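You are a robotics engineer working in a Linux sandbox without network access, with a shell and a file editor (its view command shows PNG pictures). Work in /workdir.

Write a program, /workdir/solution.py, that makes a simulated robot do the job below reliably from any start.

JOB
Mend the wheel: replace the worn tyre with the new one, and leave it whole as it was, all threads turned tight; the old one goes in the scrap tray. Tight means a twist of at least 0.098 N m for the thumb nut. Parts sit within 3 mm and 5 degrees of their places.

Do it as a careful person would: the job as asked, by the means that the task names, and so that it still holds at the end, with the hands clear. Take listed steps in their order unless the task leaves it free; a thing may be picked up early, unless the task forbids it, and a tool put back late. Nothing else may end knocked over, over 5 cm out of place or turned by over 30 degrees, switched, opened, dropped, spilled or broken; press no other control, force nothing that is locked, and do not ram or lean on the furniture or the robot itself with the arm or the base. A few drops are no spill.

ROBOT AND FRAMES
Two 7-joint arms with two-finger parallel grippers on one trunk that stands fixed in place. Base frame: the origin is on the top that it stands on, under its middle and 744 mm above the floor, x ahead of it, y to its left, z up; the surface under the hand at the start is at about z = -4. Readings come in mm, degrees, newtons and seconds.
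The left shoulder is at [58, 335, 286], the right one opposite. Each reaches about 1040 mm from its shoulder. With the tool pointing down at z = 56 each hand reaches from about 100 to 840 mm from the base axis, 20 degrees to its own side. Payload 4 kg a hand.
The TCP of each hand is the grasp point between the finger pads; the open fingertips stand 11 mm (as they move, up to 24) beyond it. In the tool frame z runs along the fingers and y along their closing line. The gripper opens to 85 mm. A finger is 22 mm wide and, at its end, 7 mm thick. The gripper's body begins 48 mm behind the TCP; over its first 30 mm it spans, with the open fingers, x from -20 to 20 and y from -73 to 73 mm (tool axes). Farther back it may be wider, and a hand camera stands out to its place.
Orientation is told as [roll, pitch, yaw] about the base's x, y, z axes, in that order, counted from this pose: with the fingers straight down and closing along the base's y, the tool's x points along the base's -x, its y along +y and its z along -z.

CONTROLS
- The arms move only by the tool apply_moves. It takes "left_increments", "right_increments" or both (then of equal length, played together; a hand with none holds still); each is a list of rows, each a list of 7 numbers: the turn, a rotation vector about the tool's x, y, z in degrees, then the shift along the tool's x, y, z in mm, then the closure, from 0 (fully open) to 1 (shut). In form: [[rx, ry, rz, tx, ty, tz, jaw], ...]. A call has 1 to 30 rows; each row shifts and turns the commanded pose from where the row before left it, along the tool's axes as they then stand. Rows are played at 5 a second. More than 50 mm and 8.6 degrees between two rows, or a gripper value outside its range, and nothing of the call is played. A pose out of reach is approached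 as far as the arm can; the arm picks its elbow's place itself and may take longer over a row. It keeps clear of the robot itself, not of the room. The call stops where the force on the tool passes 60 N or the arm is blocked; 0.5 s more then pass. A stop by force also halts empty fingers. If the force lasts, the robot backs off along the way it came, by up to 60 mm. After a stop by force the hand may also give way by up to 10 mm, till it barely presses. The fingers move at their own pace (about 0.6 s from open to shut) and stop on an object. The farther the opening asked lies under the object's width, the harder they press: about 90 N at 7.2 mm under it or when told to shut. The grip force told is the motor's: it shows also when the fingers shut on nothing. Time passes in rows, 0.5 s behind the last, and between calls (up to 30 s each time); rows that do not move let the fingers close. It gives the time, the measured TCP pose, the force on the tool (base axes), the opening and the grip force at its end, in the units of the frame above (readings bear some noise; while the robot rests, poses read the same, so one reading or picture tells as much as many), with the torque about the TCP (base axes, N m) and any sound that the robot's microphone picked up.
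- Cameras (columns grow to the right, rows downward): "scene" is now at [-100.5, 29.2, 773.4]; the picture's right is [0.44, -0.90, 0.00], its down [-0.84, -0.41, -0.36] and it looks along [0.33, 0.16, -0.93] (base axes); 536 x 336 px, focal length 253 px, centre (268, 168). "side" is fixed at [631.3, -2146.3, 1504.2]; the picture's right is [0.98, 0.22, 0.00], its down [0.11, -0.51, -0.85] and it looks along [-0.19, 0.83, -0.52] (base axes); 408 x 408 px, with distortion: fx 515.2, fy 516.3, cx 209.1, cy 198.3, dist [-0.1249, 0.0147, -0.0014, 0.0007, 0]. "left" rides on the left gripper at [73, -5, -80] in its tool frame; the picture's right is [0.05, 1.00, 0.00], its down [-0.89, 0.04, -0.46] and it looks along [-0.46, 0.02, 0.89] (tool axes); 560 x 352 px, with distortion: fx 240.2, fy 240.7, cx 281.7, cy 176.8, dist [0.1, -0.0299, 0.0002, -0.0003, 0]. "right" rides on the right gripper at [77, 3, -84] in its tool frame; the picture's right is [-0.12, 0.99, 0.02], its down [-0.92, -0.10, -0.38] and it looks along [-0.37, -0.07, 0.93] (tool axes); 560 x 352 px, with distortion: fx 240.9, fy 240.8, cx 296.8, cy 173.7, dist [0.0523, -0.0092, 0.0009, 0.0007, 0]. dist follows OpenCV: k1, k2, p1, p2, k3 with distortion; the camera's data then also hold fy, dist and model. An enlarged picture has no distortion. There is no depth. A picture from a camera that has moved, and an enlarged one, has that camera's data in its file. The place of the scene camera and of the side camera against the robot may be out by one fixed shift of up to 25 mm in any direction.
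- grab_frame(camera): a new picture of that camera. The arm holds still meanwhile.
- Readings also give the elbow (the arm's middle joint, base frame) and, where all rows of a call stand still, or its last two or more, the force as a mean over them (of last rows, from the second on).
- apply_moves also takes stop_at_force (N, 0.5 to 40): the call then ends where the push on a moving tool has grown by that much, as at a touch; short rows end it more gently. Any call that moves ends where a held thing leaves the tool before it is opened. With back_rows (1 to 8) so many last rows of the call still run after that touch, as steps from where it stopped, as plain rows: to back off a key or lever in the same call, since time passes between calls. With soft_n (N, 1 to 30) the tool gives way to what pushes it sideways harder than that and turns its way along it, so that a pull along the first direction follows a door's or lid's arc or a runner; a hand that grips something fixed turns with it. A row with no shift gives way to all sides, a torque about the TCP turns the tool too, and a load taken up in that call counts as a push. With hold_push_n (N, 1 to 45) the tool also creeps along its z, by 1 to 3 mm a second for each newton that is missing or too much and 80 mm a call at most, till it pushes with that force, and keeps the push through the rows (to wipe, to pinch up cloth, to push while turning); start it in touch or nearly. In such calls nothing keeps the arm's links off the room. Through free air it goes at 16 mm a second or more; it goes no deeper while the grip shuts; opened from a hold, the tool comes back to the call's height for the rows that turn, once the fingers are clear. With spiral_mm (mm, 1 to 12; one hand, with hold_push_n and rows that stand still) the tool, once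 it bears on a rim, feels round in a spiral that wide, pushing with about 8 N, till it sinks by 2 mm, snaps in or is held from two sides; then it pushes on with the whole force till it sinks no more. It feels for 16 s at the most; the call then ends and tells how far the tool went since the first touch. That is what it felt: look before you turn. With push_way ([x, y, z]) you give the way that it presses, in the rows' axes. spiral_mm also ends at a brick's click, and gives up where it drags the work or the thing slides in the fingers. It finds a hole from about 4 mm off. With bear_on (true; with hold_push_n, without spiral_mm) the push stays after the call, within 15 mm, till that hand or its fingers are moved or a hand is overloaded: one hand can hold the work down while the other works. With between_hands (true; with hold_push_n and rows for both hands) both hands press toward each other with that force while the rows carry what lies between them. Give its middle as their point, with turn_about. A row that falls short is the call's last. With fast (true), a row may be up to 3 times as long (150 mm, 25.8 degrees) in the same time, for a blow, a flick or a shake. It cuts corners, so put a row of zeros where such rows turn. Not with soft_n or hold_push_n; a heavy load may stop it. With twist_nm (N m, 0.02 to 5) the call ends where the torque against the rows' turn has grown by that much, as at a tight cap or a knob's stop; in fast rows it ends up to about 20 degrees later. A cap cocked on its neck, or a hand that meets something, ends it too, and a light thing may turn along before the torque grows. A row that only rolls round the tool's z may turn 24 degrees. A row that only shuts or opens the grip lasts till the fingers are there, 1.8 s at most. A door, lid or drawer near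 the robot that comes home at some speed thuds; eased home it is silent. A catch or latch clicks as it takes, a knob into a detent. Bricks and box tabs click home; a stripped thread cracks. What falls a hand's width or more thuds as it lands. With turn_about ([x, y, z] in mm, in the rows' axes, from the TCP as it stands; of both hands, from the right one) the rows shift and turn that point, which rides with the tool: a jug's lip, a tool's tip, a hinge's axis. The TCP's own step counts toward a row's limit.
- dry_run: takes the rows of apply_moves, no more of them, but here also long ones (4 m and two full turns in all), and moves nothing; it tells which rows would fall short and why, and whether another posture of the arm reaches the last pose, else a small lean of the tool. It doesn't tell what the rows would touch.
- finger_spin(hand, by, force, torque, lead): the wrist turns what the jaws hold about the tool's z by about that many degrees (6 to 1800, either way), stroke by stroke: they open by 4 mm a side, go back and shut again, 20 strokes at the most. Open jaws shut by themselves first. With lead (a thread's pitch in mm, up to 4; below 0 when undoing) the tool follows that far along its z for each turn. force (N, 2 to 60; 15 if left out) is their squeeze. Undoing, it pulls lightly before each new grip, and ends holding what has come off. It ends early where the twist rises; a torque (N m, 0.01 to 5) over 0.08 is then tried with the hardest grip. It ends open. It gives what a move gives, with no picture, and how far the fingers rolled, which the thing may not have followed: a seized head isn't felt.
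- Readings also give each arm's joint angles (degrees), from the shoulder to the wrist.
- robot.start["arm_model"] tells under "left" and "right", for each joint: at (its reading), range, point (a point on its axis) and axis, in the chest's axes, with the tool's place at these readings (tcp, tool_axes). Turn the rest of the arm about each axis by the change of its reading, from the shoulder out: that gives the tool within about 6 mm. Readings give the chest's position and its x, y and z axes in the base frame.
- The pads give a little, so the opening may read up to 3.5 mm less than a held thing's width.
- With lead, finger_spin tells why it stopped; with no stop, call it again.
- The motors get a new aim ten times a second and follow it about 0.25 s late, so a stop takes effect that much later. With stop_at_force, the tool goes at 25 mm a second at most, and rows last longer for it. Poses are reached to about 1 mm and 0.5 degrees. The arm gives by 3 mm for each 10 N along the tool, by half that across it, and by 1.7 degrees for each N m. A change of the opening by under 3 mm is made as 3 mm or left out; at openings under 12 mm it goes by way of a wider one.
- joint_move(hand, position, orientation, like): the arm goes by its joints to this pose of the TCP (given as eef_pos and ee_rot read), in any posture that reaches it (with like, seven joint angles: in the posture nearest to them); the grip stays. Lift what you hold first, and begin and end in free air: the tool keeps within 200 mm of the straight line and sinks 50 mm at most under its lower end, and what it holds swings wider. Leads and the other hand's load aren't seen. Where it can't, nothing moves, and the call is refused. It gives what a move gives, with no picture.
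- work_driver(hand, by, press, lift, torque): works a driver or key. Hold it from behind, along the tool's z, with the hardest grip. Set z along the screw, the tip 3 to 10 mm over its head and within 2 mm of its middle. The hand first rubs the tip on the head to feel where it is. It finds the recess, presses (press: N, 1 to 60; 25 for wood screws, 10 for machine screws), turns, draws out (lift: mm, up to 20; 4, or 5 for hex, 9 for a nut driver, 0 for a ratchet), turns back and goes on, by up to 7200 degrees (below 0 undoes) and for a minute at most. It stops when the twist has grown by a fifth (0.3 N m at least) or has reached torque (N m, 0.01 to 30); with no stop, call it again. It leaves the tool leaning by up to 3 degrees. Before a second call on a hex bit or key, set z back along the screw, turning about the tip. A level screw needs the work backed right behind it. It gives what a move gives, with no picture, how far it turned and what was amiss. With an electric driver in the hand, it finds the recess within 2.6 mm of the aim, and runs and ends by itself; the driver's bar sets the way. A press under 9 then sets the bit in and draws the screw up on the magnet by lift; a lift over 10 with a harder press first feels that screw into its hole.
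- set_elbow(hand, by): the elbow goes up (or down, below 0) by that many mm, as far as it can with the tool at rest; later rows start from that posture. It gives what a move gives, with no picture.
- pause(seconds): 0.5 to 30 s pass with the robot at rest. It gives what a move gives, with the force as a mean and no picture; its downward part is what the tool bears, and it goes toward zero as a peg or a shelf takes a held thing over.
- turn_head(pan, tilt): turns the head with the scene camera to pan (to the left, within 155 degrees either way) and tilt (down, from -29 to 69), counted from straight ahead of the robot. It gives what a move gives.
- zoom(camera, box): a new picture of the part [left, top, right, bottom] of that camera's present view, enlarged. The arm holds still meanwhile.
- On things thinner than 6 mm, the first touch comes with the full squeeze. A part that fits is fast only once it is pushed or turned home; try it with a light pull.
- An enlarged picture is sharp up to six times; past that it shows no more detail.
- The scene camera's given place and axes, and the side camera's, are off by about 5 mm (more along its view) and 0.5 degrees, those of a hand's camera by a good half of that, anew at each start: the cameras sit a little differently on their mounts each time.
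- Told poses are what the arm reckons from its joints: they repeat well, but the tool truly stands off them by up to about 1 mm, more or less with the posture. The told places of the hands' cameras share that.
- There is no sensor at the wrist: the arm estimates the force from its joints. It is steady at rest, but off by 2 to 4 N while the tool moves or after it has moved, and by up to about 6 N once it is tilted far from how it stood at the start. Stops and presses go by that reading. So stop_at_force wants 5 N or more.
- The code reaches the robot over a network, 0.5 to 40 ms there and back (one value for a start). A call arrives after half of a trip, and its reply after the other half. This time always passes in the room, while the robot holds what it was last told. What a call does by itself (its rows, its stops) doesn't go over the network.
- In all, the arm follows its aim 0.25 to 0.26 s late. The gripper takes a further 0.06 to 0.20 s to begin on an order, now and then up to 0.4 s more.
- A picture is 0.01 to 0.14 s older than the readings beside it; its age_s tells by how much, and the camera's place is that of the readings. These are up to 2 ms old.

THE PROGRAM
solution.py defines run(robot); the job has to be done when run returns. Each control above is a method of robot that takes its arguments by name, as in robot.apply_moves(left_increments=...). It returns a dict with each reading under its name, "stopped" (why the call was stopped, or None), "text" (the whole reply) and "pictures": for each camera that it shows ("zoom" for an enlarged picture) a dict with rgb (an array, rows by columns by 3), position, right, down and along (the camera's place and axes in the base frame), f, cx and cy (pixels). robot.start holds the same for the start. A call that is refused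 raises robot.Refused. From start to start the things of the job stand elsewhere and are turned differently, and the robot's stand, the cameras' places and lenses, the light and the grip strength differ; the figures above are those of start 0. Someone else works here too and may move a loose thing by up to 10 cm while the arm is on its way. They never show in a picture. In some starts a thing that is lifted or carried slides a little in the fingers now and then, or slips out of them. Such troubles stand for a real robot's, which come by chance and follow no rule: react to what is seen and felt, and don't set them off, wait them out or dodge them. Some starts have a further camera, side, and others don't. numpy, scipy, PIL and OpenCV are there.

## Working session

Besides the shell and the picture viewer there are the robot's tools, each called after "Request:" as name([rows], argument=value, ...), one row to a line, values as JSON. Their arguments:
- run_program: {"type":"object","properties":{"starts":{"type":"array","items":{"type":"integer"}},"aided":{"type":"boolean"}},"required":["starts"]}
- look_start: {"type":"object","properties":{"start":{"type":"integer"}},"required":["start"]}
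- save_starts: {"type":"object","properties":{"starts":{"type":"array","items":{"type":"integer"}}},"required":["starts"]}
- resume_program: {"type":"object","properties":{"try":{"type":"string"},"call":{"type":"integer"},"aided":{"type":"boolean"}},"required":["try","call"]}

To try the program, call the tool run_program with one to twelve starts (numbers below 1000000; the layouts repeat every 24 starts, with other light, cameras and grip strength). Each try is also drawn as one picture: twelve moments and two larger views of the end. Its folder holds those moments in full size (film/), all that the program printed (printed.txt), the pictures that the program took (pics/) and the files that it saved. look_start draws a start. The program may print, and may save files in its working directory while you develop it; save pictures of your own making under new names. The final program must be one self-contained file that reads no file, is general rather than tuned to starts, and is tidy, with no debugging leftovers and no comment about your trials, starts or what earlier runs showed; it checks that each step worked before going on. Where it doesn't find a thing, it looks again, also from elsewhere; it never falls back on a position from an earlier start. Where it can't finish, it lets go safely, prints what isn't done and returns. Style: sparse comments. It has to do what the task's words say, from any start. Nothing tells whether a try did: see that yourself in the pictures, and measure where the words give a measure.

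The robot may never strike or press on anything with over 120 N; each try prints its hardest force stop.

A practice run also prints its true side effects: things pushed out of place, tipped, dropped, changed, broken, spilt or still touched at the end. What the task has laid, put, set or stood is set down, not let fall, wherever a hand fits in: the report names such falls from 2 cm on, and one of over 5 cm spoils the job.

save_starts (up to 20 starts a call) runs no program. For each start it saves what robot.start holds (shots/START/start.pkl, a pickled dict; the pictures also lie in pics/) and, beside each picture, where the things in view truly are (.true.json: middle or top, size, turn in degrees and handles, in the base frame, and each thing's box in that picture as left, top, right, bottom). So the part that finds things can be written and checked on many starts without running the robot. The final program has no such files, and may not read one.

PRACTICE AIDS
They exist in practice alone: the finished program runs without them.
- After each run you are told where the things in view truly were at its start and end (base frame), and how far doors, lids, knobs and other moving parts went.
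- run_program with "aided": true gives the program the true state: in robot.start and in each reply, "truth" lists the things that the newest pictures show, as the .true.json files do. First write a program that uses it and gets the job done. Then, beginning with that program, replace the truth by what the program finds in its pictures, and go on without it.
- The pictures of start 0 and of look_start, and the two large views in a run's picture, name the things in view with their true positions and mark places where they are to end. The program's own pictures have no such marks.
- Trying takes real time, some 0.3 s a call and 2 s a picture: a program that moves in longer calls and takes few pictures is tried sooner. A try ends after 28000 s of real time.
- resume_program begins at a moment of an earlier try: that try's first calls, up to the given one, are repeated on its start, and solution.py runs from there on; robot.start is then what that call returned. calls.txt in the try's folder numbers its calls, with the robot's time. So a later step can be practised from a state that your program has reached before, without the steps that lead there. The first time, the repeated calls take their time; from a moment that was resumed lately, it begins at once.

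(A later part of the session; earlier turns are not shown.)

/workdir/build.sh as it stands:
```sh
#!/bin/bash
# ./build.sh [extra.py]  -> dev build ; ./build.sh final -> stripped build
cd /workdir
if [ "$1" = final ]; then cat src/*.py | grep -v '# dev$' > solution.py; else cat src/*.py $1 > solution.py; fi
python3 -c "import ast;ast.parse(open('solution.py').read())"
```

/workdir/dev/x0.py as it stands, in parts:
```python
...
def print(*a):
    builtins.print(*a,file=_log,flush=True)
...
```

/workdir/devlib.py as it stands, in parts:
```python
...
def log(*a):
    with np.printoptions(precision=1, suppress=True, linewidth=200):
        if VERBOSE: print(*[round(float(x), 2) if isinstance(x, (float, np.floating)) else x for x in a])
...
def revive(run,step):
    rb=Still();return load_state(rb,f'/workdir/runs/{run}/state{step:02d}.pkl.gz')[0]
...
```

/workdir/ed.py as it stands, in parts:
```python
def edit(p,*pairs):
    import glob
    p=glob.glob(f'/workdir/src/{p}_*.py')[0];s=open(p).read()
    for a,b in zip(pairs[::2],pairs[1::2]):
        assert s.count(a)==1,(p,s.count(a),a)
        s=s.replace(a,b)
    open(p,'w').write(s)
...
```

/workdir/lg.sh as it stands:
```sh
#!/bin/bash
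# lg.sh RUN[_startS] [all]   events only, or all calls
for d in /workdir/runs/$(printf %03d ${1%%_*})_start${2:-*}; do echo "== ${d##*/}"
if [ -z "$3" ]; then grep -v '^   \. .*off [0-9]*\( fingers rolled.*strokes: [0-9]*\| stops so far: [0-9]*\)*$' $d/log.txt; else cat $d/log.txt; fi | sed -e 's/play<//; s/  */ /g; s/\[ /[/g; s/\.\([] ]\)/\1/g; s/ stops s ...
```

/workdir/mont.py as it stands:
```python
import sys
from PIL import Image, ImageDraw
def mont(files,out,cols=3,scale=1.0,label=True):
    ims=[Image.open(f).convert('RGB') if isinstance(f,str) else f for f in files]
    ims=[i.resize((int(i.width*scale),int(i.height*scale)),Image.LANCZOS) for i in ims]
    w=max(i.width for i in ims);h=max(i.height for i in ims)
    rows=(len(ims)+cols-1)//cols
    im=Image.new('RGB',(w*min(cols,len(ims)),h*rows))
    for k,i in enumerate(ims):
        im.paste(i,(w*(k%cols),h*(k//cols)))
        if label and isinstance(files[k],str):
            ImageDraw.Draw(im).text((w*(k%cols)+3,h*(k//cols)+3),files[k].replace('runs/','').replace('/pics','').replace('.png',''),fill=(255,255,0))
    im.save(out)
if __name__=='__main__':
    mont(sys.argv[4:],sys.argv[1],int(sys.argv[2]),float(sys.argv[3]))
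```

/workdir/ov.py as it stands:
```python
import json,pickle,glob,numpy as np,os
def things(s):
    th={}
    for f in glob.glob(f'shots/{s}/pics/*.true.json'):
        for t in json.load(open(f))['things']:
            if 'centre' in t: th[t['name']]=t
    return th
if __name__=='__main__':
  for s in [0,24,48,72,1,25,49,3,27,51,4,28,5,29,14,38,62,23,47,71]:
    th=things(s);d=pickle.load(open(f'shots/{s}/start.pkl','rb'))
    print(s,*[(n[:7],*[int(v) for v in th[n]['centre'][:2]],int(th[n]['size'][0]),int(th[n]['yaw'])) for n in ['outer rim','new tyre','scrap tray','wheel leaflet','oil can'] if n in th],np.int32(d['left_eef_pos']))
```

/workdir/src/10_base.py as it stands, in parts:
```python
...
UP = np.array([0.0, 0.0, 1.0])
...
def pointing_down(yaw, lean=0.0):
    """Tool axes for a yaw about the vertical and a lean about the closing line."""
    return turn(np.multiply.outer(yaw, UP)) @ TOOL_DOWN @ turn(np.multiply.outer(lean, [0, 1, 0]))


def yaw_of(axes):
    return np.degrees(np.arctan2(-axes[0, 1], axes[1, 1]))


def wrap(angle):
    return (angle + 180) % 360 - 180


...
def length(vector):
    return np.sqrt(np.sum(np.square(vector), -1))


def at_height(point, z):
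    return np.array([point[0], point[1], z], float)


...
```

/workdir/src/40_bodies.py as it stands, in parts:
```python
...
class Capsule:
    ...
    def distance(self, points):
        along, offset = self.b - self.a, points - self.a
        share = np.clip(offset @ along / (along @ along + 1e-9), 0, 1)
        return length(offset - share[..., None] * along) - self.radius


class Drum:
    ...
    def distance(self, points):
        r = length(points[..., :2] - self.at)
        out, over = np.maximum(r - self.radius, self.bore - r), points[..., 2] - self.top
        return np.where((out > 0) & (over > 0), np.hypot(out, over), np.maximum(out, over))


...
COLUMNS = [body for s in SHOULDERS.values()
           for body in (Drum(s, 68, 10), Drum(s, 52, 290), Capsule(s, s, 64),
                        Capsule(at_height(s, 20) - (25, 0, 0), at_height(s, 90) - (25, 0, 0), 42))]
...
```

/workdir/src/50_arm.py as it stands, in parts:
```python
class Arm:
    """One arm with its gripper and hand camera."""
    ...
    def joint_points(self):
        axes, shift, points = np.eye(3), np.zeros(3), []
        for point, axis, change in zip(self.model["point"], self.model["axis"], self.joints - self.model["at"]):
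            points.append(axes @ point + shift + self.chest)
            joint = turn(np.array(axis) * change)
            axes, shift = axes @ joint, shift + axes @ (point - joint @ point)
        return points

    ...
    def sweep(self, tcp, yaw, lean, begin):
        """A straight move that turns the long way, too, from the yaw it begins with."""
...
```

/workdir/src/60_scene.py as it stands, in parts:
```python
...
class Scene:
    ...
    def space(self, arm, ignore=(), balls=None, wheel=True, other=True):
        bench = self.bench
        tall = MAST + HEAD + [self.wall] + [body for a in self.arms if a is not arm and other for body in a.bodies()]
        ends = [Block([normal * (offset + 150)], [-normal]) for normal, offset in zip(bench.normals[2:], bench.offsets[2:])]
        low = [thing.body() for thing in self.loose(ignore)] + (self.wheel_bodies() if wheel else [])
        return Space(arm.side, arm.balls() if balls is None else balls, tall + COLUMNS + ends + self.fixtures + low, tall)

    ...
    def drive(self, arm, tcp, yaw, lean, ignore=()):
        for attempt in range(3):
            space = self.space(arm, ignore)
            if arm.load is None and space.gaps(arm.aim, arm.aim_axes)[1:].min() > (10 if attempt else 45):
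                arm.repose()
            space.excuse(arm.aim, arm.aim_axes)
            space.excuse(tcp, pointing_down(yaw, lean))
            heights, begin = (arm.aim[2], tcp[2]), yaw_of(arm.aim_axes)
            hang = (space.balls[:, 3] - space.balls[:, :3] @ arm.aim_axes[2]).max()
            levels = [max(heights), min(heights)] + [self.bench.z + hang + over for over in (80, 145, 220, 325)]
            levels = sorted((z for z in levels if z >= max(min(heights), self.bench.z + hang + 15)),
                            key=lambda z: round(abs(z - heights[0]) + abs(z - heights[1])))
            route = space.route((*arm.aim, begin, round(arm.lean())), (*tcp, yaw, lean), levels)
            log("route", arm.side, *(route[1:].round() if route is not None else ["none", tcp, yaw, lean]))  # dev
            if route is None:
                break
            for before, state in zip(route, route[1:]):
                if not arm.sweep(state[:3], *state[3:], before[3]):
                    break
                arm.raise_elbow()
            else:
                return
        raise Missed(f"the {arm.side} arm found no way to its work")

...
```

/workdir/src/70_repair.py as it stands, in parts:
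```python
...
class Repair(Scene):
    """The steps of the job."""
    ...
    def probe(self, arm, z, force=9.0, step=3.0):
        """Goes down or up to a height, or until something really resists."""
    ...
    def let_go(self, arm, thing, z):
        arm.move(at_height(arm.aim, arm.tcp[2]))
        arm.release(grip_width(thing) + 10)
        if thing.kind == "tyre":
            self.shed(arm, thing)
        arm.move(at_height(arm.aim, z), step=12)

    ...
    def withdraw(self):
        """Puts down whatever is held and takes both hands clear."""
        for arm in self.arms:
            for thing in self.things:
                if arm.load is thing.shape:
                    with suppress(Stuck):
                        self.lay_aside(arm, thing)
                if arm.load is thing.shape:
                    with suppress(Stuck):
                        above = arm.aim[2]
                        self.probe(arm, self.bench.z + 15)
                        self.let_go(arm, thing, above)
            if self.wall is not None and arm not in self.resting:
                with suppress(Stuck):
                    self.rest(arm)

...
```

```bash
cd /workdir && cat src/40_bodies.py src/50_arm.py
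```

```text
BALL = np.array([(x, y, z) for x in (-1, 0, 1) for y in (-1, 0, 1) for z in (-1, 0, 1) if x or y or z], float)
BALL /= length(BALL)[:, None] * 0.95


class Capsule:
    def __init__(self, a, b, radius):
        self.a, self.b, self.radius = np.array(a, float), np.array(b, float), radius
        self.corners = np.vstack([self.a + radius * BALL, self.b + radius * BALL])

    def distance(self, points):
        along, offset = self.b - self.a, points - self.a
        share = np.clip(offset @ along / (along @ along + 1e-9), 0, 1)
        return length(offset - share[..., None] * along) - self.radius


class Drum:
    """An upright cylinder from the bench up, hollow if it has a bore."""

    def __init__(self, at, radius, top, bore=0.0):
        self.at, self.radius, self.top, self.bore = np.array(at[:2], float), radius, top, bore or -np.inf
        ring = radius * heading(np.arange(0.0, 360, 20))
        self.corners = np.vstack([ring + at_height(at, 0), ring + at_height(at, top)])

    def distance(self, points):
        r = length(points[..., :2] - self.at)
        out, over = np.maximum(r - self.radius, self.bore - r), points[..., 2] - self.top
        return np.where((out > 0) & (over > 0), np.hypot(out, over), np.maximum(out, over))


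class Block:
    """A convex body, given by its corners and the outward normals of its faces."""

    def __init__(self, corners, normals):
        self.corners, self.normals = np.array(corners, float), np.array(normals, float)
        self.offsets = (self.corners @ self.normals.T).max(0)

    def distance(self, points):
        return (points @ self.normals.T - self.offsets).max(-1)


SHOULDERS = {"left": np.array([60.0, 330, 286]), "right": np.array([60.0, -330, 286])}
UPPER_ARM, FOREARM, WRIST = 420.8, 314.3, 309.5
MAST = [Drum((0, 0), 68, 16), Drum((0, 0), 60, 72), Drum((0, 0), 46, 135),
        Capsule((62, 0, 143), (-85, 0, 143), 33), Capsule((-75, 0, 135), (-85, 0, 135), 44),
        Capsule((0, 0, 160), (-130, 0, 590), 28)]
HEAD = [Capsule((-130, 0, 590), (-160, 0, 690), 28), Capsule((-160, 0, 720), (-140, 0, 800), 70)]
COLUMNS = [body for s in SHOULDERS.values()
           for body in (Drum(s, 68, 10), Drum(s, 52, 290), Capsule(s, s, 64),
                        Capsule(at_height(s, 20) - (25, 0, 0), at_height(s, 90) - (25, 0, 0), 42))]


def posture(side, tcp, axes):
    """The elbow-up posture for tool poses: joint angles, elbow, wrist and the room left to the limits."""
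    shoulder = SHOULDERS[side]
    wrist = tcp - WRIST * axes[..., 2]
    offset = wrist - shoulder
    span = length(offset)
    d = np.clip(span, 120, UPPER_ARM + FOREARM - 0.1)
    bend = np.arccos((d * d - UPPER_ARM ** 2 - FOREARM ** 2) / (2 * UPPER_ARM * FOREARM))
    lift = np.arccos(offset[..., 2] / span) - np.arccos((UPPER_ARM ** 2 + d * d - FOREARM ** 2) / (2 * UPPER_ARM * d))
    swing = bearing(offset)
    out, across = heading(swing), heading(swing + 90)
    elbow = shoulder + UPPER_ARM * (np.sin(lift)[..., None] * out + np.cos(lift)[..., None] * UP)
    forward = np.sin(lift + bend)[..., None] * out + np.cos(lift + bend)[..., None] * UP
    hand = np.stack([np.cross(across, forward), across, forward], -2) @ (axes * [-1, -1, 1])
    twist = np.degrees(np.arctan2(hand[..., 1, 2], hand[..., 0, 2]))
    flex = np.degrees(np.arccos(np.clip(hand[..., 2, 2], -1, 1)))
    roll = np.degrees(np.arctan2(hand[..., 2, 1], -hand[..., 2, 0]))
    sign = 1 if side == "left" else -1
    joints = np.stack([-sign * swing, np.degrees(lift), 0 * swing, np.degrees(bend),
                       sign * twist, flex, sign * roll], -1)
    room = np.min([span - 243, 732 - span, length(offset[..., :2]) - 150, 2 * (160 - abs(swing)),
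                   2 * (168 - abs(roll)), 2 * (116 - flex), 75 - abs(twist),
                   np.maximum(4 * (np.degrees(lift) - 3), 6)], 0)
    return joints, elbow, wrist, room


def hand_balls(opening, camera):
    """Spheres (x, y, z, radius) in the tool frame that cover the hand and its camera."""
    tip, half = fingertip(opening), opening / 2
    balls = [(0, 0, -88, 40), (0, 0, -135, 44), (0, 0, -185, 44), (0, 0, -245, 44), (0, 0, -305, 52), (48, 0, -120, 24)]
    for sign in (1, -1):
        balls += [(0, sign * (half + 5), tip - 12, 12), (0, sign * (half + 12), tip - 38, 17),
                  (0, sign * (0.5 * half + 32), -45, 21), (0, sign * 50, -75, 23), (50, sign * 22, -165, 28),
                  (camera[0] + 5, camera[1] + sign * 12, camera[2] - 11, 21),
                  (camera[0] + 5, camera[1] + sign * 34, camera[2] - 11, 21)]
    return np.array(balls, float)


def load_balls(shape, grasp):
    """Spheres in the tool frame that cover a held thing."""
    r = min(shape.radius, 14.0)
    ring = (shape.radius - r) * heading(np.arange(0.0, 360, 360 if shape.small else 20)) + UP * min(r, shape.height / 2)
    return np.column_stack([grasp.place(ring), np.full(len(ring), r)])


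class Space:
    """Tells where an arm, with its hand and load, has room, and finds ways through it.

    A state is (x, y, z, yaw, lean) of the tool.
    """

    STEP, TURN = 28.0, 18.0

    def __init__(self, side, balls, bodies, limb_bodies):
        self.side, self.balls, self.bodies, self.limb_bodies = side, balls, bodies, limb_bodies
        self.excuses = []

    def gaps(self, tcp, axes):
        """For each pose, the room to the arm's limits and then to each body; 60 stands for plenty."""
        tcp = np.atleast_2d(tcp)
        axes = np.broadcast_to(axes, (max(len(tcp), axes.size // 9), 3, 3))
        tcp = np.broadcast_to(tcp, (len(axes), 3))
        gaps = np.full((1 + len(self.bodies) + len(self.limb_bodies), len(tcp)), 60.0, np.float32)
        _, elbow, wrist, gaps[0] = posture(self.side, tcp, axes)
        live = np.flatnonzero(gaps[0] > -40)
        elbow, wrist = elbow[live, None], wrist[live, None]
        centres = tcp[live, None] + self.balls[:, :3] @ axes[live].transpose(0, 2, 1)
        limbs = np.concatenate([elbow + (SHOULDERS[self.side] - elbow) * np.linspace(0, 0.6, 5)[:, None],
                                elbow + (wrist - elbow) * np.linspace(0.2, 0.8, 4)[:, None]], 1)
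        rows = iter(gaps[1:])
        for bodies, points, radii in ((self.bodies, centres, self.balls[:, 3]), (self.limb_bodies, limbs, 50)):
            middle = (points.min(1) + points.max(1)) / 2
            extent = (length(points - middle[:, None]) + radii).max(1) + 45
            for body, row in zip(bodies, rows):
                near = body.distance(middle) < extent
                row[live[near]] = (body.distance(points[near]) - radii).min(1)
        for place, allowance in self.excuses:
            gaps += allowance * ramp(length(tcp - place), 260, 60)
        return gaps

    def room(self, tcp, axes):
        return self.gaps(tcp, axes).min(0)

    def excuse(self, tcp, axes):
        """Accepts how near a pose is to things, so that a way out of it can be found."""
        self.excuses.append((tcp, np.maximum(9 - self.gaps(tcp, axes), 0)))

    def state_room(self, states):
        return self.room(states[:, :3], pointing_down(states[:, 3], states[:, 4]))

    def path_room(self, path):
        lines = [np.linspace(a, b, int(abs((b - a) / [8, 8, 12, 5, 4]).max()) + 2) for a, b in zip(path, path[1:])]
        return self.state_room(np.vstack(lines)).min()

    def route(self, start, goal, levels):
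        """States that lead to the goal by way of one or more of the levels, or None."""
        ends = np.array([start, goal], float)
        ends[:, 3] = np.unwrap(ends[:, 3], period=360)
        ample, leans = min(20, self.state_room(ends).min() - 3), np.unique(ends[:, 4])
        paths = []
        for z in levels:
            for lean in leans:
                paths.append(ends[[0, 0, 1, 1]])
                paths[-1][1:3, 2::2] = z, lean
                if self.path_room(paths[-1]) >= ample:
                    return paths[-1]
        for heights, leans in ((levels[:3], leans), (levels, np.union1d(leans, [0]))):
            states = self.search(ends, np.unique(heights), leans)
            paths += [] if states is None else [self.straighten(states)]
            best = max(paths, key=self.path_room)
            if self.path_room(best) >= min(ample, 8):
                return best
        return best if self.path_room(best) > 1 else None

    def straighten(self, states):
        rooms, kept = self.state_room(states), [0]
        while kept[-1] < len(states) - 1:
            i = kept[-1]
            kept.append(next((j for j in range(len(states) - 1, i, -1)
                              if self.path_room(states[[i, j]]) >= min(30, rooms[i:j + 1].min() - 1)), i + 1))
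        return states[kept]

    def search(self, ends, heights, leans, least=3.0):
        """The cheapest chain of grid states between two states; the less room, the dearer."""
        x, y, _ = SHOULDERS[self.side]
        states = np.stack(np.meshgrid(np.arange(x - 500, x + 830, self.STEP), np.arange(y - 830, y + 830, self.STEP),
                                      heights, np.arange(0, 360, self.TURN), leans, indexing="ij"), -1)
        index = np.arange(states.size // 5, dtype=np.int32).reshape(states.shape[:-1])
        states = np.vstack([states.reshape(-1, 5), ends])
        rooms, joints = np.full(len(states), -np.inf), np.zeros((len(states), 7), np.float32)
        places = states[index[..., 0, 0], :3]
        open_air = np.min([body.distance(places + 90 * UP) for body in self.bodies], 0) > 0
        wanted = np.append(index[open_air & (abs(length(places[..., :2] - (x, y)) - 460) < 390)], [-2, -1])
        for part in np.array_split(wanted, len(wanted) // 5000 + 1):
            tcp, axes = states[part, :3], pointing_down(states[part, 3], states[part, 4])
            rooms[part], joints[part] = self.room(tcp, axes), posture(self.side, tcp, axes)[0]
        free, toll = rooms >= least, 1 + (40 / (np.clip(rooms - least, 0, 60) + 5)) ** 2
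        moves = [(i - 1, j - 1, 0, k - 1, 0) for i, j, k in np.ndindex(3, 3, 3)][14:] + [(0, 0, 1, 0, 0), (0, 0, 0, 0, 1)]
        here = np.flatnonzero(free[:-2])
        links = []
        for there in [np.roll(index, move, range(5)).ravel()[here] for move in moves] + [0 * here + index.size + k for k in (0, 1)]:
            gap = states[here] - states[there]
            level = np.hypot(length(gap[:, :2]) / self.STEP, wrap(gap[:, 3]) / self.TURN)
            tiers = np.searchsorted(heights, states[here, 2]) - np.searchsorted(heights, states[there, 2])
            keep = free[there] & (level < 1.9) & (abs(tiers) <= (there < index.size))
            keep &= abs(joints[here] - joints[there]).max(1) < 60
            cost = (level + abs(gap[:, 2]) / self.STEP + abs(gap[:, 4]) / 6 + 0.01) * (toll[here] + toll[there])
            links.append((cost[keep], here[keep], there[keep]))
        cost, here, there = map(np.concatenate, zip(*links))
        graph = sparse.csr_matrix((cost, (here, there)), shape=(len(states),) * 2)
        cost, before = dijkstra(graph, directed=False, indices=index.size + 1, return_predecessors=True)
        if not np.isfinite(cost[index.size]):
            return None
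        chain = [index.size]
        while chain[-1] != index.size + 1:
            chain.append(before[chain[-1]])
        states = states[chain]
        states[:, 3] = np.unwrap(states[:, 3], period=360)
        return states


class Arm:
    """One arm with its gripper and hand camera."""

    def __init__(self, robot, side):
        self.robot, self.side = robot, side
        self.model = robot.start["arm_model"][side]
        self.chest = np.array(robot.start["chest position"])
        self.sound = ""
        self.read(robot.start)
        self.aim, self.aim_axes, self.width = self.tcp, self.axes, min(self.opening, 85.0)
        self.lens = View(robot.start["pictures"][side])
        self.mount = Pose(self.lens.eye, self.lens.axes).within(self.tcp, self.axes)
        self.mount_error = np.zeros(6)
        self.load = self.grasp = self.lost_at = None

    def read(self, reply):
        self.reply = reply
        self.tcp = np.array(reply[self.side + "_eef_pos"])
        self.axes = Rotation.from_euler("xyz", reply[self.side + "_ee_rot"], degrees=True).as_matrix() @ TOOL_DOWN
        self.force = np.array(reply[self.side + "_contact_force"])
        self.opening = reply[self.side + "_opening"]
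        self.squeeze = reply[self.side + "_gripper_force"]
        self.joints = np.array(reply[self.side + "_joint angles"])
        self.stopped = reply["stopped"]
        if "heard: " in reply.get("text", ""):
            self.sound = reply["text"].split("heard: ")[1].split("\n")[0]
        log_reply(self)  # dev

    def call(self, control, **arguments):
        """Runs a control that moves the tool by itself."""
        self.read(getattr(self.robot, control)(hand=self.side, **arguments))
        self.aim, self.aim_axes = self.tcp, self.axes

    def lean(self):
        return np.degrees(np.arcsin(np.clip(self.aim_axes[2, 0], -1, 1)))

    def joint_points(self):
        axes, shift, points = np.eye(3), np.zeros(3), []
        for point, axis, change in zip(self.model["point"], self.model["axis"], self.joints - self.model["at"]):
            points.append(axes @ point + shift + self.chest)
            joint = turn(np.array(axis) * change)
            axes, shift = axes @ joint, shift + axes @ (point - joint @ point)
        return points

    def limbs(self):
        points = self.joint_points()
        return [Capsule(points[1], points[3], 56), Capsule(points[3], points[5], 52)]

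    def bodies(self):
        camera = self.tcp + self.axes @ (self.mount.at + (5, 0, -11))
        sideways = self.axes[:, 1]
        return self.limbs() + [
            Capsule(self.tcp - WRIST * self.axes[:, 2], self.tcp - 70 * self.axes[:, 2], 56),
            Capsule(self.tcp - 25 * self.axes[:, 2] - 35 * sideways, self.tcp - 25 * self.axes[:, 2] + 35 * sideways, 48),
            Capsule(camera - 30 * sideways, camera + 30 * sideways, 32)]

    def balls(self):
        balls = hand_balls(self.opening, self.mount.at)
        return balls if self.load is None else np.vstack([balls, load_balls(self.load, self.grasp)])

    def rows_to(self, tcp, axes, step):
        spin, shift = turn_between(self.aim_axes, axes), tcp - self.aim
        count = int(max(1, np.ceil(length(shift) / step), np.ceil(length(spin) / 8)))
        return [[*(spin / count).tolist(), *((self.aim_axes @ turn(spin * k / count)).T @ shift / count).tolist(),
                 1 - self.width / 85] for k in range(count)]

    def play(self, rows, **options):
        """Plays rows and follows the commanded pose; tells whether they all ran."""
        for first in range(0, len(rows), 30):
            part = rows[first:first + 30]
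            self.read(self.robot.apply_moves(**{self.side + "_increments": part}, **options))
            begin = self.aim
            for row in part:
                self.aim, self.aim_axes = self.aim + self.aim_axes @ row[3:6], self.aim_axes @ turn(row[:3])
            if self.stopped and "on the row's line" in self.stopped:
                way = self.aim - begin
                self.aim = begin + way * ((self.tcp - begin) @ way) / (way @ way + 1e-9)
                if length(turn_between(self.aim_axes, self.axes)) > 1.5:
                    self.aim_axes = self.axes
                return False
            if self.stopped or "out of reach" in self.reply["text"] or "hold_push_n" in options:
                self.aim, self.aim_axes = self.tcp, self.axes
                return False
        return True

    def move(self, tcp, axes=None, step=40.0, touch=None):
        """A straight move; with touch, it ends at that force. Tells whether it ran to its end."""
        options = {} if touch is None else {"stop_at_force": touch}
        done = self.play(self.rows_to(tcp, self.aim_axes if axes is None else axes, step), **options)
        self.check_load()
        if done and length(self.force) < 7 and length(self.tcp - self.aim) < 4:
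            self.aim = self.aim + 0.25 * (self.tcp - self.aim)
            self.aim_axes = self.aim_axes @ turn(0.25 * turn_between(self.aim_axes, self.axes))
        return done

    def settle(self, tcp, axes=None, within=0.45):
        """Moves, then trims until the measured pose is close to the one asked."""
        self.move(tcp, axes, step=15)
        for _ in range(4):
            error = tcp - self.tcp
            if length(error[:2]) < within and abs(error[2]) < 0.7 or length(error) > 5:
                break
            self.play(self.rows_to(self.aim + 0.8 * error, self.aim_axes, 10))
        self.check_load()

    def rise(self, by, step=25.0):
        return self.move(self.aim + by * UP, step=step)

    def jaws(self, width):
        self.width = float(np.clip(width, 0, 85))
        for _ in range(3):
            before = self.opening
            self.play([[0, 0, 0, 0, 0, 0, 1 - self.width / 85]])
            if abs(self.opening - self.width) < 3.2 or self.squeeze > 8 or abs(self.opening - before) < 0.3:
                break

    def clasp(self, width, force):
        """Shuts the fingers on a thing of that width until they press with that force; tells whether they hold it."""
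        for pinch in (4.5, 8, 14):
            self.jaws(width - pinch)
            if self.squeeze > force or self.opening < width - 6:
                break
        return self.squeeze > 8 and -4.5 < self.opening - width < 4

    def release(self, width):
        self.load = self.grasp = None
        self.jaws(width)

    def check_load(self):
        if self.load is not None and self.squeeze < 4 and self.opening < self.width + 1.5:
            self.lost_at = self.grasp.carried_by(self.tcp, self.axes).at
            kind, self.load, self.grasp = self.load.kind, None, None
            raise Lost(f"the {kind} slipped out of the fingers")

    def sweep(self, tcp, yaw, lean, begin):
        """A straight move that turns the long way, too, from the yaw it begins with."""
        start, leaning, legs = self.aim, self.lean(), int(abs(yaw - begin) // 150) + 1
        if length(tcp - start) < 0.5 and length(turn_between(self.aim_axes, pointing_down(yaw, lean))) < 0.5:
            return True
        return all(self.move(start + (tcp - start) * share,
                             pointing_down(begin + (yaw - begin) * share, leaning + (lean - leaning) * share),
                             step=40 if self.load is None else 28) for share in np.arange(1, legs + 1) / legs)

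    def raise_elbow(self):
        if length(posture(self.side, self.tcp, self.axes)[1] - self.joint_points()[3]) > 75:
            self.call("set_elbow", by=100)

    def repose(self):
        """Goes back to the plain elbow-up posture, if the joints have wandered far from it."""
        joints, _, _, room = posture(self.side, self.tcp, self.axes)
        if room > 0 and abs(joints - self.joints).max() > 45:
            angles = Rotation.from_matrix(self.axes @ TOOL_DOWN).as_euler("xyz", degrees=True)
            with suppress(self.robot.Refused):
                self.call("joint_move", position=self.tcp.tolist(), orientation=angles.tolist(), like=joints.tolist())

    def camera(self, tcp, axes):
        return Pose(self.mount.at + self.mount_error[:3], turn(self.mount_error[3:]) @ self.mount.axes).carried_by(tcp, axes)

    def remount(self, view):
        camera = self.camera(view.tcp, view.tool)
        view.eye, view.axes = camera.at, camera.axes

    def hide_fingers(self, view):
        tip, half = fingertip(self.opening), self.opening / 2
        pad = [(half - 0.5, tip + 0.5), (half + 9, tip + 0.5), (half + 15, tip - 6), (half - 0.5, tip - 38), (half + 22, tip - 38)]
        links = [(half, tip - 38), (half + 32, tip - 38), (5, -72), (78, -72)]
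        for sign in (1, -1):
            for depth, section in ((11.5, pad), (21, links)):
                corners = np.array([(x, sign * y, z) for x in (-depth, depth) for y, z in section])
                view.hide(corners @ view.tool.T + view.tcp)

    def look(self, around=None):
        """A picture from the hand; enlarged to the given points, if any."""
        picture = None
        if around is not None:
            self.lens.tcp, self.lens.tool = self.tcp, self.axes
            self.remount(self.lens)
            picture = enlarge(self.robot, self.side, self.lens, around)
        view = View(picture or self.robot.grab_frame(camera=self.side)["pictures"][self.side])
        view.tool = view.axes @ self.mount.axes.T
        view.tcp = view.eye - view.tool @ self.mount.at
        self.remount(view)
        self.hide_fingers(view)
        return view


def enlarge(robot, camera, view, points):
    """An enlarged picture that holds the points, or None where that gains nothing."""
    pixels = view.project(points)
    middle, half = (pixels.min(0) + pixels.max(0)) / 2, np.maximum(np.ptp(pixels, axis=0), 0.45 * view.size) / 2
    low, high = np.maximum(middle - half, 0), np.minimum(middle + half, view.size)
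    if (high - low).min() < 20 or ((high - low) / view.size).max() > 0.85:
        return None
    return robot.zoom(camera=camera, box=[int(v) for v in (*low, *high)])["pictures"]["zoom"]
```

```bash
cd /workdir && cat src/15_dev.py | head -80; ls runs/044_start3001 | head -30; grep -E '^ *(199|200|201|445|446|449)\b' runs/044_start3001/calls.txt | cut -c1-300; Q='s/xxx//' ./lg.sh 44 3001 all | grep ' l ' | tail -2; cat exp.sh resume.sh; cat devlib.py | head -60
```

```text
import pickle, time, sys  # dev
_logf = None  # dev
_t0 = time.time()  # dev
def log(*a):  # dev
    global _logf  # dev
    if _logf is None: _logf = open("log.txt", "w")  # dev
    with np.printoptions(precision=1, suppress=True, linewidth=200):  # dev
        print(*[round(float(x), 2) if isinstance(x, (float, np.floating)) else x for x in a], file=_logf, flush=True)  # dev
def log_reply(arm):  # dev
    r = arm.reply  # dev
    extra = [l for l in r["text"].split("\n") if not l.startswith(("left_", "right_", "chest", "head", "t:")) and "joints allow" not in l]  # dev
    who = "<".join(sys._getframe(k).f_code.co_name for k in (3, 4, 5) if _depth() > k)  # dev
    log("   .", _calls[0], arm.side[0], r["t"], who, arm.tcp, round(yaw_of(arm.axes)), "F", arm.force, "op", arm.opening, arm.squeeze, "q", arm.joints.round().astype(int), "off", round(length(posture(arm.side, arm.tcp, arm.axes)[1] - arm.joint_points()[3])), *[e.replace("the force on the tool changed by as much as was asked; the commanded pose now lies on the row's line, as far along as the tool got", "TOUCH") for e in extra])  # dev
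def _depth():  # dev
    f, n = sys._getframe(1), 0  # dev
    while f: f, n = f.f_back, n + 1  # dev
    return n  # dev
_calls = [0]  # dev
_truth = {}  # dev
class Spy:  # dev
    def __init__(self, robot): self._r = robot; self.start = robot.start; self.Refused = robot.Refused; self.note(robot.start)  # dev
    def note(self, r):  # dev
        if r.get("pictures"): _truth.update({t["name"]: dict(t, call=_calls[0]) for t in r.get("truth") or [] if "centre" in t})  # dev
    def __getattr__(self, n):  # dev
        def f(**k):  # dev
            _calls[0] += 1  # dev
            r = getattr(self._r, n)(**k); self.note(r)  # dev
            return r  # dev
        return f  # dev
def dump(name, **k):  # dev
    for v in list(k.values()) + list(k.get("views", [])):  # dev
        if isinstance(v, View): v.blurred = {}  # dev
    def pack(v):  # dev
        if isinstance(v, View): return ("View", dict(v.__dict__, rgb=cv2.imencode(".png", v.rgb.astype(np.uint8))[1], open=cv2.imencode(".png", v.open)[1]))  # dev
        if isinstance(v, Pose): return ("Pose", v.__dict__)  # dev
        if isinstance(v, list): return [pack(x) for x in v]  # dev
        return v  # dev
    with open(f"d{_calls[0]:04d}_{name.replace(' ', '_')}.pkl", "wb") as f: pickle.dump({a: pack(b) for a, b in k.items()}, f)  # dev
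def off(thing, pose=None):  # dev
    t = _truth.get({"spacer": "axle spacer"}.get(thing.name, thing.name))  # dev
    if not t or t["call"] < _calls[0] - 1: return "-"  # dev
    p = pose or thing.pose  # dev
    c = p.place(UP * (15.5 * thing.shape.scale if thing.kind == "rim" else thing.shape.height / 2))  # dev
    return f"ERR{(c - t['centre']).round(1)} tilt {p.tilt():.1f}/{t.get('tilt')}"  # dev
def keep(what, view, thing, prior, seen):  # dev
    dump(what + "_" + thing.name, view=view, shape=thing.shape.__dict__, prior=prior, seen=seen, truth=dict(_truth))  # dev
def flat(o, memo):  # dev
    if isinstance(o, Spy): return ("@robot",)  # dev
    if type(o).__name__ in ("Repair", "Arm", "Thing", "Shape", "Pose", "View", "Bench", "Block", "Drum"):  # dev
        if id(o) in memo: return ("@ref", id(o))  # dev
        memo.add(id(o)); d = dict(o.__dict__)  # dev
        if isinstance(o, View): d.update(rgb=o.rgb.astype(np.uint8), blurred={})  # dev
        if isinstance(o, Arm): d.update(reply=None)  # dev
        return ("@obj", id(o), type(o).__name__, {k: flat(v, memo) for k, v in d.items()})  # dev
    if isinstance(o, (list, set)): return ("@" + type(o).__name__, [flat(v, memo) for v in o])  # dev
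    return o  # dev
def unflat(o, memo, robot):  # dev
    if not (isinstance(o, tuple) and o and isinstance(o[0], str) and o[0][0] == "@"): return o  # dev
    if o[0] == "@robot": return robot  # dev
    if o[0] == "@ref": return memo[o[1]]  # dev
    if o[0] != "@obj": return (list if o[0] == "@list" else set)(unflat(v, memo, robot) for v in o[1])  # dev
    x = memo[o[1]] = object.__new__(globals()[o[2]])  # dev
    x.__dict__.update({k: unflat(v, memo, robot) for k, v in o[3].items()})  # dev
    if o[2] == "View": x.rgb = x.rgb.astype(np.float32)  # dev
    return x  # dev
def save_state(repair, k):  # dev
    import gzip  # dev
    with gzip.open(f"state{k:02d}.pkl.gz", "wb", 1) as f: pickle.dump((k, _calls[0], flat(repair, set())), f)  # dev
def load_state(robot, path=None):  # dev
    import gzip, base64  # dev
    k, _calls[0], o = pickle.loads(gzip.decompress(open(path, "rb").read() if path else base64.b64decode(RESUME)))  # dev
    repair = unflat(o, {}, robot)  # dev
    return repair, repair.steps()[k:]  # dev
calls.txt
d0070_examine_axle_cap.pkl
d0084_grasp_axle_cap.pkl
d0096_height_thumb_nut.pkl
d0178_grasp_thumb_nut.pkl
d0188_examine_spacer.pkl
film
film.png
log.txt
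pics
printed.txt
solution.py
state00.pkl.gz
state01.pkl.gz
state02.pkl.gz
state03.pkl.gz
199 509.3 s apply_moves
200 511.4 s apply_moves
201 512.3 s set_elbow
445 692.2 s apply_moves
446 693.1 s apply_moves
449 696.7 s apply_moves
  24 l 47.0 move [-208.6 652.4 338.8] -50 F [0 -1.5 -1.2] op 85.2 0.0 q [-92 19 53 85 -15 84 15] off 81
  25 l 48.2 call<raise_elbow<drive [-208.9 652.3 338.8] -50 F [1.2 -0.1 0.2] op 85.2 0.0 q [-100 17 42 84 -12 83 11] off 58 left OOR: row 1
#!/bin/bash
cd /workdir; f=runs/$1/state$(printf %02d $2).pkl.gz; (echo "RESUME = '$(base64 -w0 $f)'"; cat $3) > /tmp/resume.py; ./build.sh /tmp/resume.py; python3 -c "import gzip,pickle;print('call',pickle.load(gzip.open('$f'))[1])"
#!/bin/bash
# resume.sh RUN_startS STEP : builds a solution.py that goes on from that step; prints the call number
cd /workdir; f=runs/$1/state$(printf %02d $2).pkl.gz
echo "RESUME = '$(base64 -w0 $f)'" > /tmp/resume.py; ./build.sh /tmp/resume.py
python3 -c "import gzip,pickle;print('call',pickle.load(gzip.open('$f'))[1])"
import glob,json,os,sys,pickle
import numpy as np
from PIL import Image
np.set_printoptions(precision=2,suppress=True,linewidth=170)
for _f in sorted(glob.glob('/workdir/src/*.py')):
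    exec(compile(open(_f).read(),_f,'exec'))
from mont import mont
def load(f):
    p=json.load(open(f[:-3]+'json'));p['rgb']=np.array(Image.open(f).convert('RGB'));return p
def pics(run,pat='*'):
    return sorted(glob.glob(f'/workdir/runs/{run:03d}_*/pics/{pat}.png'),key=lambda f:(int(os.path.basename(f).split('_')[0]),f))
def draw(v,pts,k=2,col=(0,255,0),im=None):
    if im is None: im=cv2.resize(v.rgb.astype(np.uint8),None,fx=k,fy=k,interpolation=cv2.INTER_CUBIC)
    for u in v.project(pts).reshape(-1,2):
        x,y=np.round((u+.5)*k-.5).astype(int)
        if 0<=x<im.shape[1] and 0<=y<im.shape[0]: im[y,x]=col
    return im
SHOTS=sorted(int(os.path.basename(d)) for d in glob.glob('/workdir/shots/*'))
from ov import things
def start(s): return pickle.load(open(f'/workdir/shots/{s}/start.pkl','rb'))
def log(*a):
    with np.printoptions(precision=1, suppress=True, linewidth=200):
        if VERBOSE: print(*[round(float(x), 2) if isinstance(x, (float, np.floating)) else x for x in a])
def log_reply(a): pass
VERBOSE=False
def undump(f):
    d=pickle.load(open(f,'rb'))
    for k,v in d.items():
        if isinstance(v,tuple) and v[0] in('View','Pose'):
            o=object.__new__(globals()[v[0]]);o.__dict__.update(v[1]);d[k]=o
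            if v[0]=='View': o.rgb=cv2.imdecode(o.rgb,1).astype(np.float32);o.open=cv2.imdecode(o.open,0)
    if 'shape' in d: o=object.__new__(Shape);o.__dict__.update(d['shape']);d['shape']=o
    return d
def overlay(v,sh,p,label=''):
    im=v.rgb.astype(np.uint8).copy();im[v.open==0]//=2
    pts,px,n,_=outline(v,sh,p)
    if len(pts):
        o,f=nearest_edges(v,px,n,3)
        for u,ok in zip(px,f&(abs(o)<1)): cv2.circle(im,tuple(np.round(u).astype(int).tolist()),1,(0,255,0) if ok else (255,0,255),-1)
    cv2.putText(im,f'{label} {p.support:.2f}',(4,16),0,.5,(255,255,0),1);return Image.fromarray(im)
class Still:
    "a robot that only hands out a saved picture"
    class Refused(Exception): pass
    def grab_frame(s,camera): return {'pictures':{camera:s.picture}}
def revive(run,step):
    rb=Still();return load_state(rb,f'/workdir/runs/{run}/state{step:02d}.pkl.gz')[0]
Shape.small=property(lambda s:s.radius<30,lambda s,v:None)
```

```bash
cd /workdir && grep -l "would meet" runs/0[34]*/log.txt | while read f; do echo "$f $(grep -c 'would meet' $f) $(grep -o 'would meet [a-z ]*' $f | sort | uniq -c | tr '\n' ' ')"; done; grep -c "out of reach" runs/04*/log.txt | grep -v ':0'
```

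```text
runs/044_start3001/log.txt 87      87 would meet the other arm 
runs/042_start2016/log.txt:9
runs/042_start2017/log.txt:7
runs/042_start2018/log.txt:5
runs/042_start2019/log.txt:6
runs/042_start2020/log.txt:5
runs/042_start2021/log.txt:3
runs/042_start2022/log.txt:10
runs/042_start2023/log.txt:4
runs/042_start2024/log.txt:2
runs/042_start2025/log.txt:6
runs/042_start2026/log.txt:9
runs/042_start2027/log.txt:6
runs/043_start2028/log.txt:4
runs/043_start2029/log.txt:2
runs/043_start2030/log.txt:6
runs/043_start2031/log.txt:1
runs/043_start2032/log.txt:6
runs/043_start2033/log.txt:17
runs/043_start2034/log.txt:8
runs/043_start2035/log.txt:8
runs/043_start2036/log.txt:3
runs/043_start2037/log.txt:1
runs/043_start2038/log.txt:6
runs/043_start2039/log.txt:2
runs/044_start2026/log.txt:6
runs/044_start2028/log.txt:4
runs/044_start2029/log.txt:2
runs/044_start2033/log.txt:11
runs/044_start3000/log.txt:9
runs/044_start3001/log.txt:166
```

```bash
cd /workdir && grep -h "out of reach" runs/04[234]*/log.txt | grep -v "would meet" | awk '{print $5}' | sort | uniq -c; grep -h "out of reach" runs/04[234]*/log.txt | grep -v "would meet" | grep -v raise_elbow | cut -c1-300 | head
cat > t29.py <<'E'
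from devlib import *
import re
rows=[]
for d in sorted(glob.glob('runs/04[234]_*')):
    name=os.path.basename(d)
    try: R=revive(name,0)
    except Exception as e: print(name,e);continue
    arms={a.side[0]:a for a in R.arms}
    for l in open(d+'/log.txt'):
        m=re.match(r'\s+\. (\d+) ([lr]) ([\d.]+) \S+ \[([^]]*)\] (-?\d+) F .* q \[([^]]*)\] off (\d+)(.*)',l)
        if not m: continue
        a=arms[m[2]];o=arms['l' if m[2]=='r' else 'r']
        a.joints=np.array(m[6].split(),float);a.tcp=np.array(m[4].split(),float);a.axes=pointing_down(float(m[5]))
        p,q=a.joint_points(),o.joint_points()
        def seg(a0,a1,b0,b1): return Capsule(b0,b1,0).distance(np.linspace(a0,a1,40)).min()
        rows.append((name,int(m[1]),'would meet' in l,int(m[7]),seg(p[3],p[5],q[1],q[3]),seg(p[5],a.tcp+60*UP,q[1],q[3]),seg(p[5],a.tcp+60*UP,at_height(q[1],0),q[1]),seg(p[3],p[5],at_height(q[1],0),q[1]),a.tcp,m[5]))
for k in (4,5,6):
    print('col',k)
    seen=set()
    for r in sorted(rows,key=lambda r:r[k]):
        key=(r[0],tuple((r[8]/20).round()))
        if key in seen: continue
        seen.add(key);print(r[:4],np.round(r[4:8]),r[8],r[9])
        if len(seen)>11: break
E
python3 t29.py
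```

```text
    243 call<raise_elbow<drive
      3 call<raise_elbow<unfold
      1 out
TROUBLE the spacer lies out of reach
col 4
('044_start2026', 278, False, 47) [107. 108. 146. 203.] [181.9 435.9 143.5] 100
('042_start2022', 258, False, 40) [108. 115. 124. 134.] [ 144.8 -451.8   50.7] -113
('043_start2039', 335, False, 24) [111. 111. 143. 196.] [198.8 354.4 113.6] -125
('042_start2022', 261, False, 40) [111. 120. 124. 130.] [ 143.8 -450.7   27.4] -113
('043_start2034', 252, False, 9) [112. 112. 154. 213.] [177.3 453.3 146.4] 103
('043_start2039', 149, False, 19) [113. 113. 142. 212.] [197.  354.5 136.2] -125
('043_start2031', 302, False, 38) [115. 115. 147. 199.] [205.6 328.5 117.5] -117
('043_start2039', 332, False, 26) [116. 116. 141. 198.] [196.9 328.8 112.8] -140
('043_start2031', 305, False, 32) [117. 117. 152. 202.] [207.2 352.6 118.3] -102
('043_start2031', 181, False, 24) [118. 118. 151. 218.] [205.8 352.7 139.8] -103
('043_start2039', 338, False, 27) [119. 121. 139. 147.] [198.6 354.3  37. ] -125
('043_start2032', 281, False, 15) [121. 123. 146. 175.] [200.6 353.9  69.1] -67
col 5
('044_start2026', 278, False, 47) [107. 108. 146. 203.] [181.9 435.9 143.5] 100
('043_start2039', 335, False, 24) [111. 111. 143. 196.] [198.8 354.4 113.6] -125
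('043_start2034', 252, False, 9) [112. 112. 154. 213.] [177.3 453.3 146.4] 103
('043_start2039', 149, False, 19) [113. 113. 142. 212.] [197.  354.5 136.2] -125
('043_start2031', 302, False, 38) [115. 115. 147. 199.] [205.6 328.5 117.5] -117
('042_start2022', 258, False, 40) [108. 115. 124. 134.] [ 144.8 -451.8   50.7] -113
('043_start2039', 332, False, 26) [116. 116. 141. 198.] [196.9 328.8 112.8] -140
('043_start2031', 305, False, 32) [117. 117. 152. 202.] [207.2 352.6 118.3] -102
('044_start3001', 445, False, 213) [122. 118. 118. 134.] [-52.6 272.7  50.2] -23
('043_start2031', 181, False, 24) [118. 118. 151. 218.] [205.8 352.7 139.8] -103
('042_start2022', 261, False, 40) [111. 120. 124. 130.] [ 143.8 -450.7   27.4] -113
('043_start2039', 338, False, 27) [119. 121. 139. 147.] [198.6 354.3  37. ] -125
col 6
('044_start3001', 445, False, 213) [122. 118. 118. 134.] [-52.6 272.7  50.2] -23
('044_start3001', 446, False, 205) [134. 122. 122. 165.] [-53.3 272.4  95.9] -23
('044_start3000', 173, False, 127) [135. 124. 124. 140.] [ -7.5 224.7  48.9] 17
('042_start2022', 260, False, 40) [108. 115. 124. 134.] [ 143.2 -451.2   50.5] -113
('042_start2022', 263, False, 40) [111. 120. 124. 130.] [ 142.4 -450.8   28.2] -113
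('042_start2017', 269, False, 55) [124. 124. 125. 125.] [-169.1  301.3   29.6] 165
('044_start3000', 178, False, 57) [134. 126. 126. 134.] [ -6.7 223.9  20.4] 17
('042_start2017', 264, False, 56) [125. 125. 126. 126.] [-170.3  300.3   28.1] 165
('044_start3000', 182, False, 59) [142. 127. 127. 148.] [ -6.9 223.5  51. ] 17
('044_start3000', 379, False, 66) [156. 128. 128. 184.] [ -6.3 222.9 116.8] 17
('042_start2021', 340, False, 34) [122. 122. 128. 146.] [ 154.7 -245.8   46.9] -160
('042_start2021', 336, False, 35) [124. 124. 128. 136.] [ 153.9 -246.    22.5] -160
```

```bash
cd /workdir && cat ed.py && cat > /tmp/e.py <<'E'
from ed import *
edit(60, '''                if not arm.sweep(state[:3], *state[3:], before[3]):
                    break
                arm.raise_elbow()
''', '''                if not arm.sweep(state[:3], *state[3:], before[3]):
                    arm.back_out(before, state)
                    break
                arm.raise_elbow()
''',
'tall + COLUMNS + ends + self.fixtures + low, tall)', 'tall + COLUMNS + ends + self.fixtures + low + arm.barriers, tall)')
edit(50, '''        self.load = self.grasp = self.lost_at = None

''', '''        self.load = self.grasp = self.lost_at = None
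        self.barriers = []

''',
'''            if self.stopped or "out of reach" in self.reply["text"] or "hold_push_n" in options:
''', '''            short = "out of reach" in self.reply["text"] or length(self.tcp - self.aim) > 12 + 0.4 * length(self.force)
            if self.stopped or short or "hold_push_n" in options:
''',
'''    def raise_elbow(self):
''', '''    def back_out(self, before, after):
        """Goes back along a leg of a route that was cut short, and shuns that place from now on."""
        way = (after - before)[:3]
        if length(way) > 20:
            ahead = self.tcp + 30 * way / length(way) - 135 * self.axes[:, 2]
            self.barriers.append(Capsule(ahead, ahead, 0))
        middle = (before[3] + after[3]) / 2
        self.sweep(before[:3], *before[3:], middle + wrap(yaw_of(self.aim_axes) - middle))

    def raise_elbow(self):
''')
edit(70, '''                        self.probe(arm, self.bench.z + 15)
                        self.let_go(arm, thing, above)
''', '''                        self.probe(arm, self.bench.z + 15)
                        if arm.stopped or arm.tcp[2] < self.bench.z + 30:
                            self.let_go(arm, thing, above)
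''')
edit(15, '"Block", "Drum"):', '"Block", "Drum", "Capsule"):')
E
PYTHONPATH=. python3 /tmp/e.py && cat > dev/x.py <<'E'
Arm.barriers = []
E
./exp.sh 044_start3001 3 dev/x.py
```

```text
def edit(p,*pairs):
    import glob
    p=glob.glob(f'/workdir/src/{p}_*.py')[0];s=open(p).read()
    for a,b in zip(pairs[::2],pairs[1::2]):
        assert s.count(a)==1,(p,s.count(a),a)
        s=s.replace(a,b)
    open(p,'w').write(s)
def func(p,name,text):
    "replaces a whole function or method"
    import glob,re
    p=glob.glob(f'/workdir/src/{p}_*.py')[0];L=open(p).read().split('\n')
    i=[k for k,l in enumerate(L) if re.match(r' *(def|class) '+name+r'[(:]',l)];assert len(i)==1,(name,i);i=i[0]
    ind=len(L[i])-len(L[i].lstrip());j=i+1
    while j<len(L) and (not L[j].strip() or len(L[j])-len(L[j].lstrip())>ind): j+=1
    while not L[j-1].strip(): j-=1
    new=text.strip('\n').split('\n') if text else []
    if not text: i-=1+(ind==0)
    open(p,'w').write('\n'.join(L[:i]+new+L[j:]))
call 184
```

Request:
resume_program(try="044_start3001", call=184, aided=true)

```text
start 3001: the program crashed; ended at 492 s after 0 calls; force stops 0; side effects: none; picture: runs/045_start3001/film.png
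truly, at the start (base frame, mm): new tyre middle [-163.0, 364.0, 3.0], turned -96.0 degrees; outer rim middle [52.0, 152.0, 54.0], turned 134.0 degrees; reflector ring middle [52.0, 152.0, 59.0], turned 134.0 degrees; thumb nut middle [52.0, 152.0, 91.0], turned 134.0 degrees; axle cap middle [52.0, 152.0, 104.0], turned 134.0 degrees; worn tyre middle [52.0, 152.0, 36.0], turned 134.0 degrees; scrap tray top [345.0, -155.0, -6.0], turned -172.0 degrees; scrap tray middle [345.0, -155.0, 2.0], turned -172.0 degrees
truly, at the end (base frame, mm): new tyre middle [-163.0, 364.0, 3.0], turned -96.0 degrees; outer rim middle [52.0, 152.0, 54.0], turned 134.0 degrees; reflector ring middle [52.0, 152.0, 59.0], turned 134.0 degrees; flanged bush middle [52.0, 152.0, 69.0], turned 134.0 degrees; axle spacer middle [52.0, 152.0, 81.0], turned 134.0 degrees; thumb nut middle [176.0, 201.0, -5.0], turned -51.0 degrees; worn tyre middle [52.0, 152.0, 36.0], turned 134.0 degrees; scrap tray top [345.0, -155.0, -6.0], turned -172.0 degrees; scrap tray middle [345.0, -155.0, 2.0], turned -172.0 degrees; wheel leaflet middle [-122.0, -120.0, 121.0], turned 131.0 degrees
Traceback (most recent call last):
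  File "solution.py", line 2090, in run
    repair = Repair(robot)
  File "solution.py", line 1435, in __init__
    super().__init__(robot)
    ~~~~~~~~~~~~~~~~^^^^^^^
  File "solution.py", line 1093, in __init__
    self.arms = [Arm(robot, side) for side in SHOULDERS]
                 ~~~^^^^^^^^^^^^^
  File "solution.py", line 876, in __init__
    self.lens = View(robot.start["pictures"][side])
                     ~~~~~~~~~~~~~~~~~~~~~~~^^^^^^
KeyError: 'left'
```

```bash
cd /workdir && cat > dev/x.py <<'E'
Arm.barriers = []
Repair.__init__ = lambda self, robot: None
E
./exp.sh 044_start3001 3 dev/x.py
```

```text
call 184
```

Request:
resume_program(try="044_start3001", call=184, aided=true)

```text
start 3001: the program ran to its end; ended at 725 s after 200 calls; force stops 0; side effects: wheel spacer is still touched; picture: runs/046_start3001/film.png
truly, at the start (base frame, mm): new tyre middle [-163.0, 364.0, 3.0], turned -96.0 degrees; outer rim middle [52.0, 152.0, 54.0], turned 134.0 degrees; reflector ring middle [52.0, 152.0, 59.0], turned 134.0 degrees; thumb nut middle [52.0, 152.0, 91.0], turned 134.0 degrees; axle cap middle [52.0, 152.0, 104.0], turned 134.0 degrees; worn tyre middle [52.0, 152.0, 36.0], turned 134.0 degrees; scrap tray top [345.0, -155.0, -6.0], turned -172.0 degrees; scrap tray middle [345.0, -155.0, 2.0], turned -172.0 degrees
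truly, at the end (base frame, mm): new tyre middle [-163.0, 364.0, 3.0], turned -96.0 degrees; outer rim middle [52.0, 152.0, 54.0], turned 134.0 degrees; reflector ring middle [52.0, 152.0, 59.0], turned 134.0 degrees; flanged bush middle [52.0, 152.0, 69.0], turned 134.0 degrees; axle spacer middle [434.0, -263.0, 318.0], turned 123.0 degrees; thumb nut middle [176.0, 201.0, -5.0], turned -51.0 degrees; axle cap middle [-41.0, 238.0, -3.0], turned -90.0 degrees; worn tyre middle [52.0, 152.0, 36.0], turned 134.0 degrees; scrap tray top [345.0, -155.0, -6.0], turned -172.0 degrees; scrap tray middle [345.0, -155.0, 2.0], turned -172.0 degrees
Stopped: the right arm found no way to its work. Not done: take off the spacer; take off the outer rim; put the worn tyre in the scrap tray; fit the new tyre; refit the outer rim; refit the spacer; refit the thumb nut; tighten the thumb nut; refit the axle cap; press the axle cap home.
```

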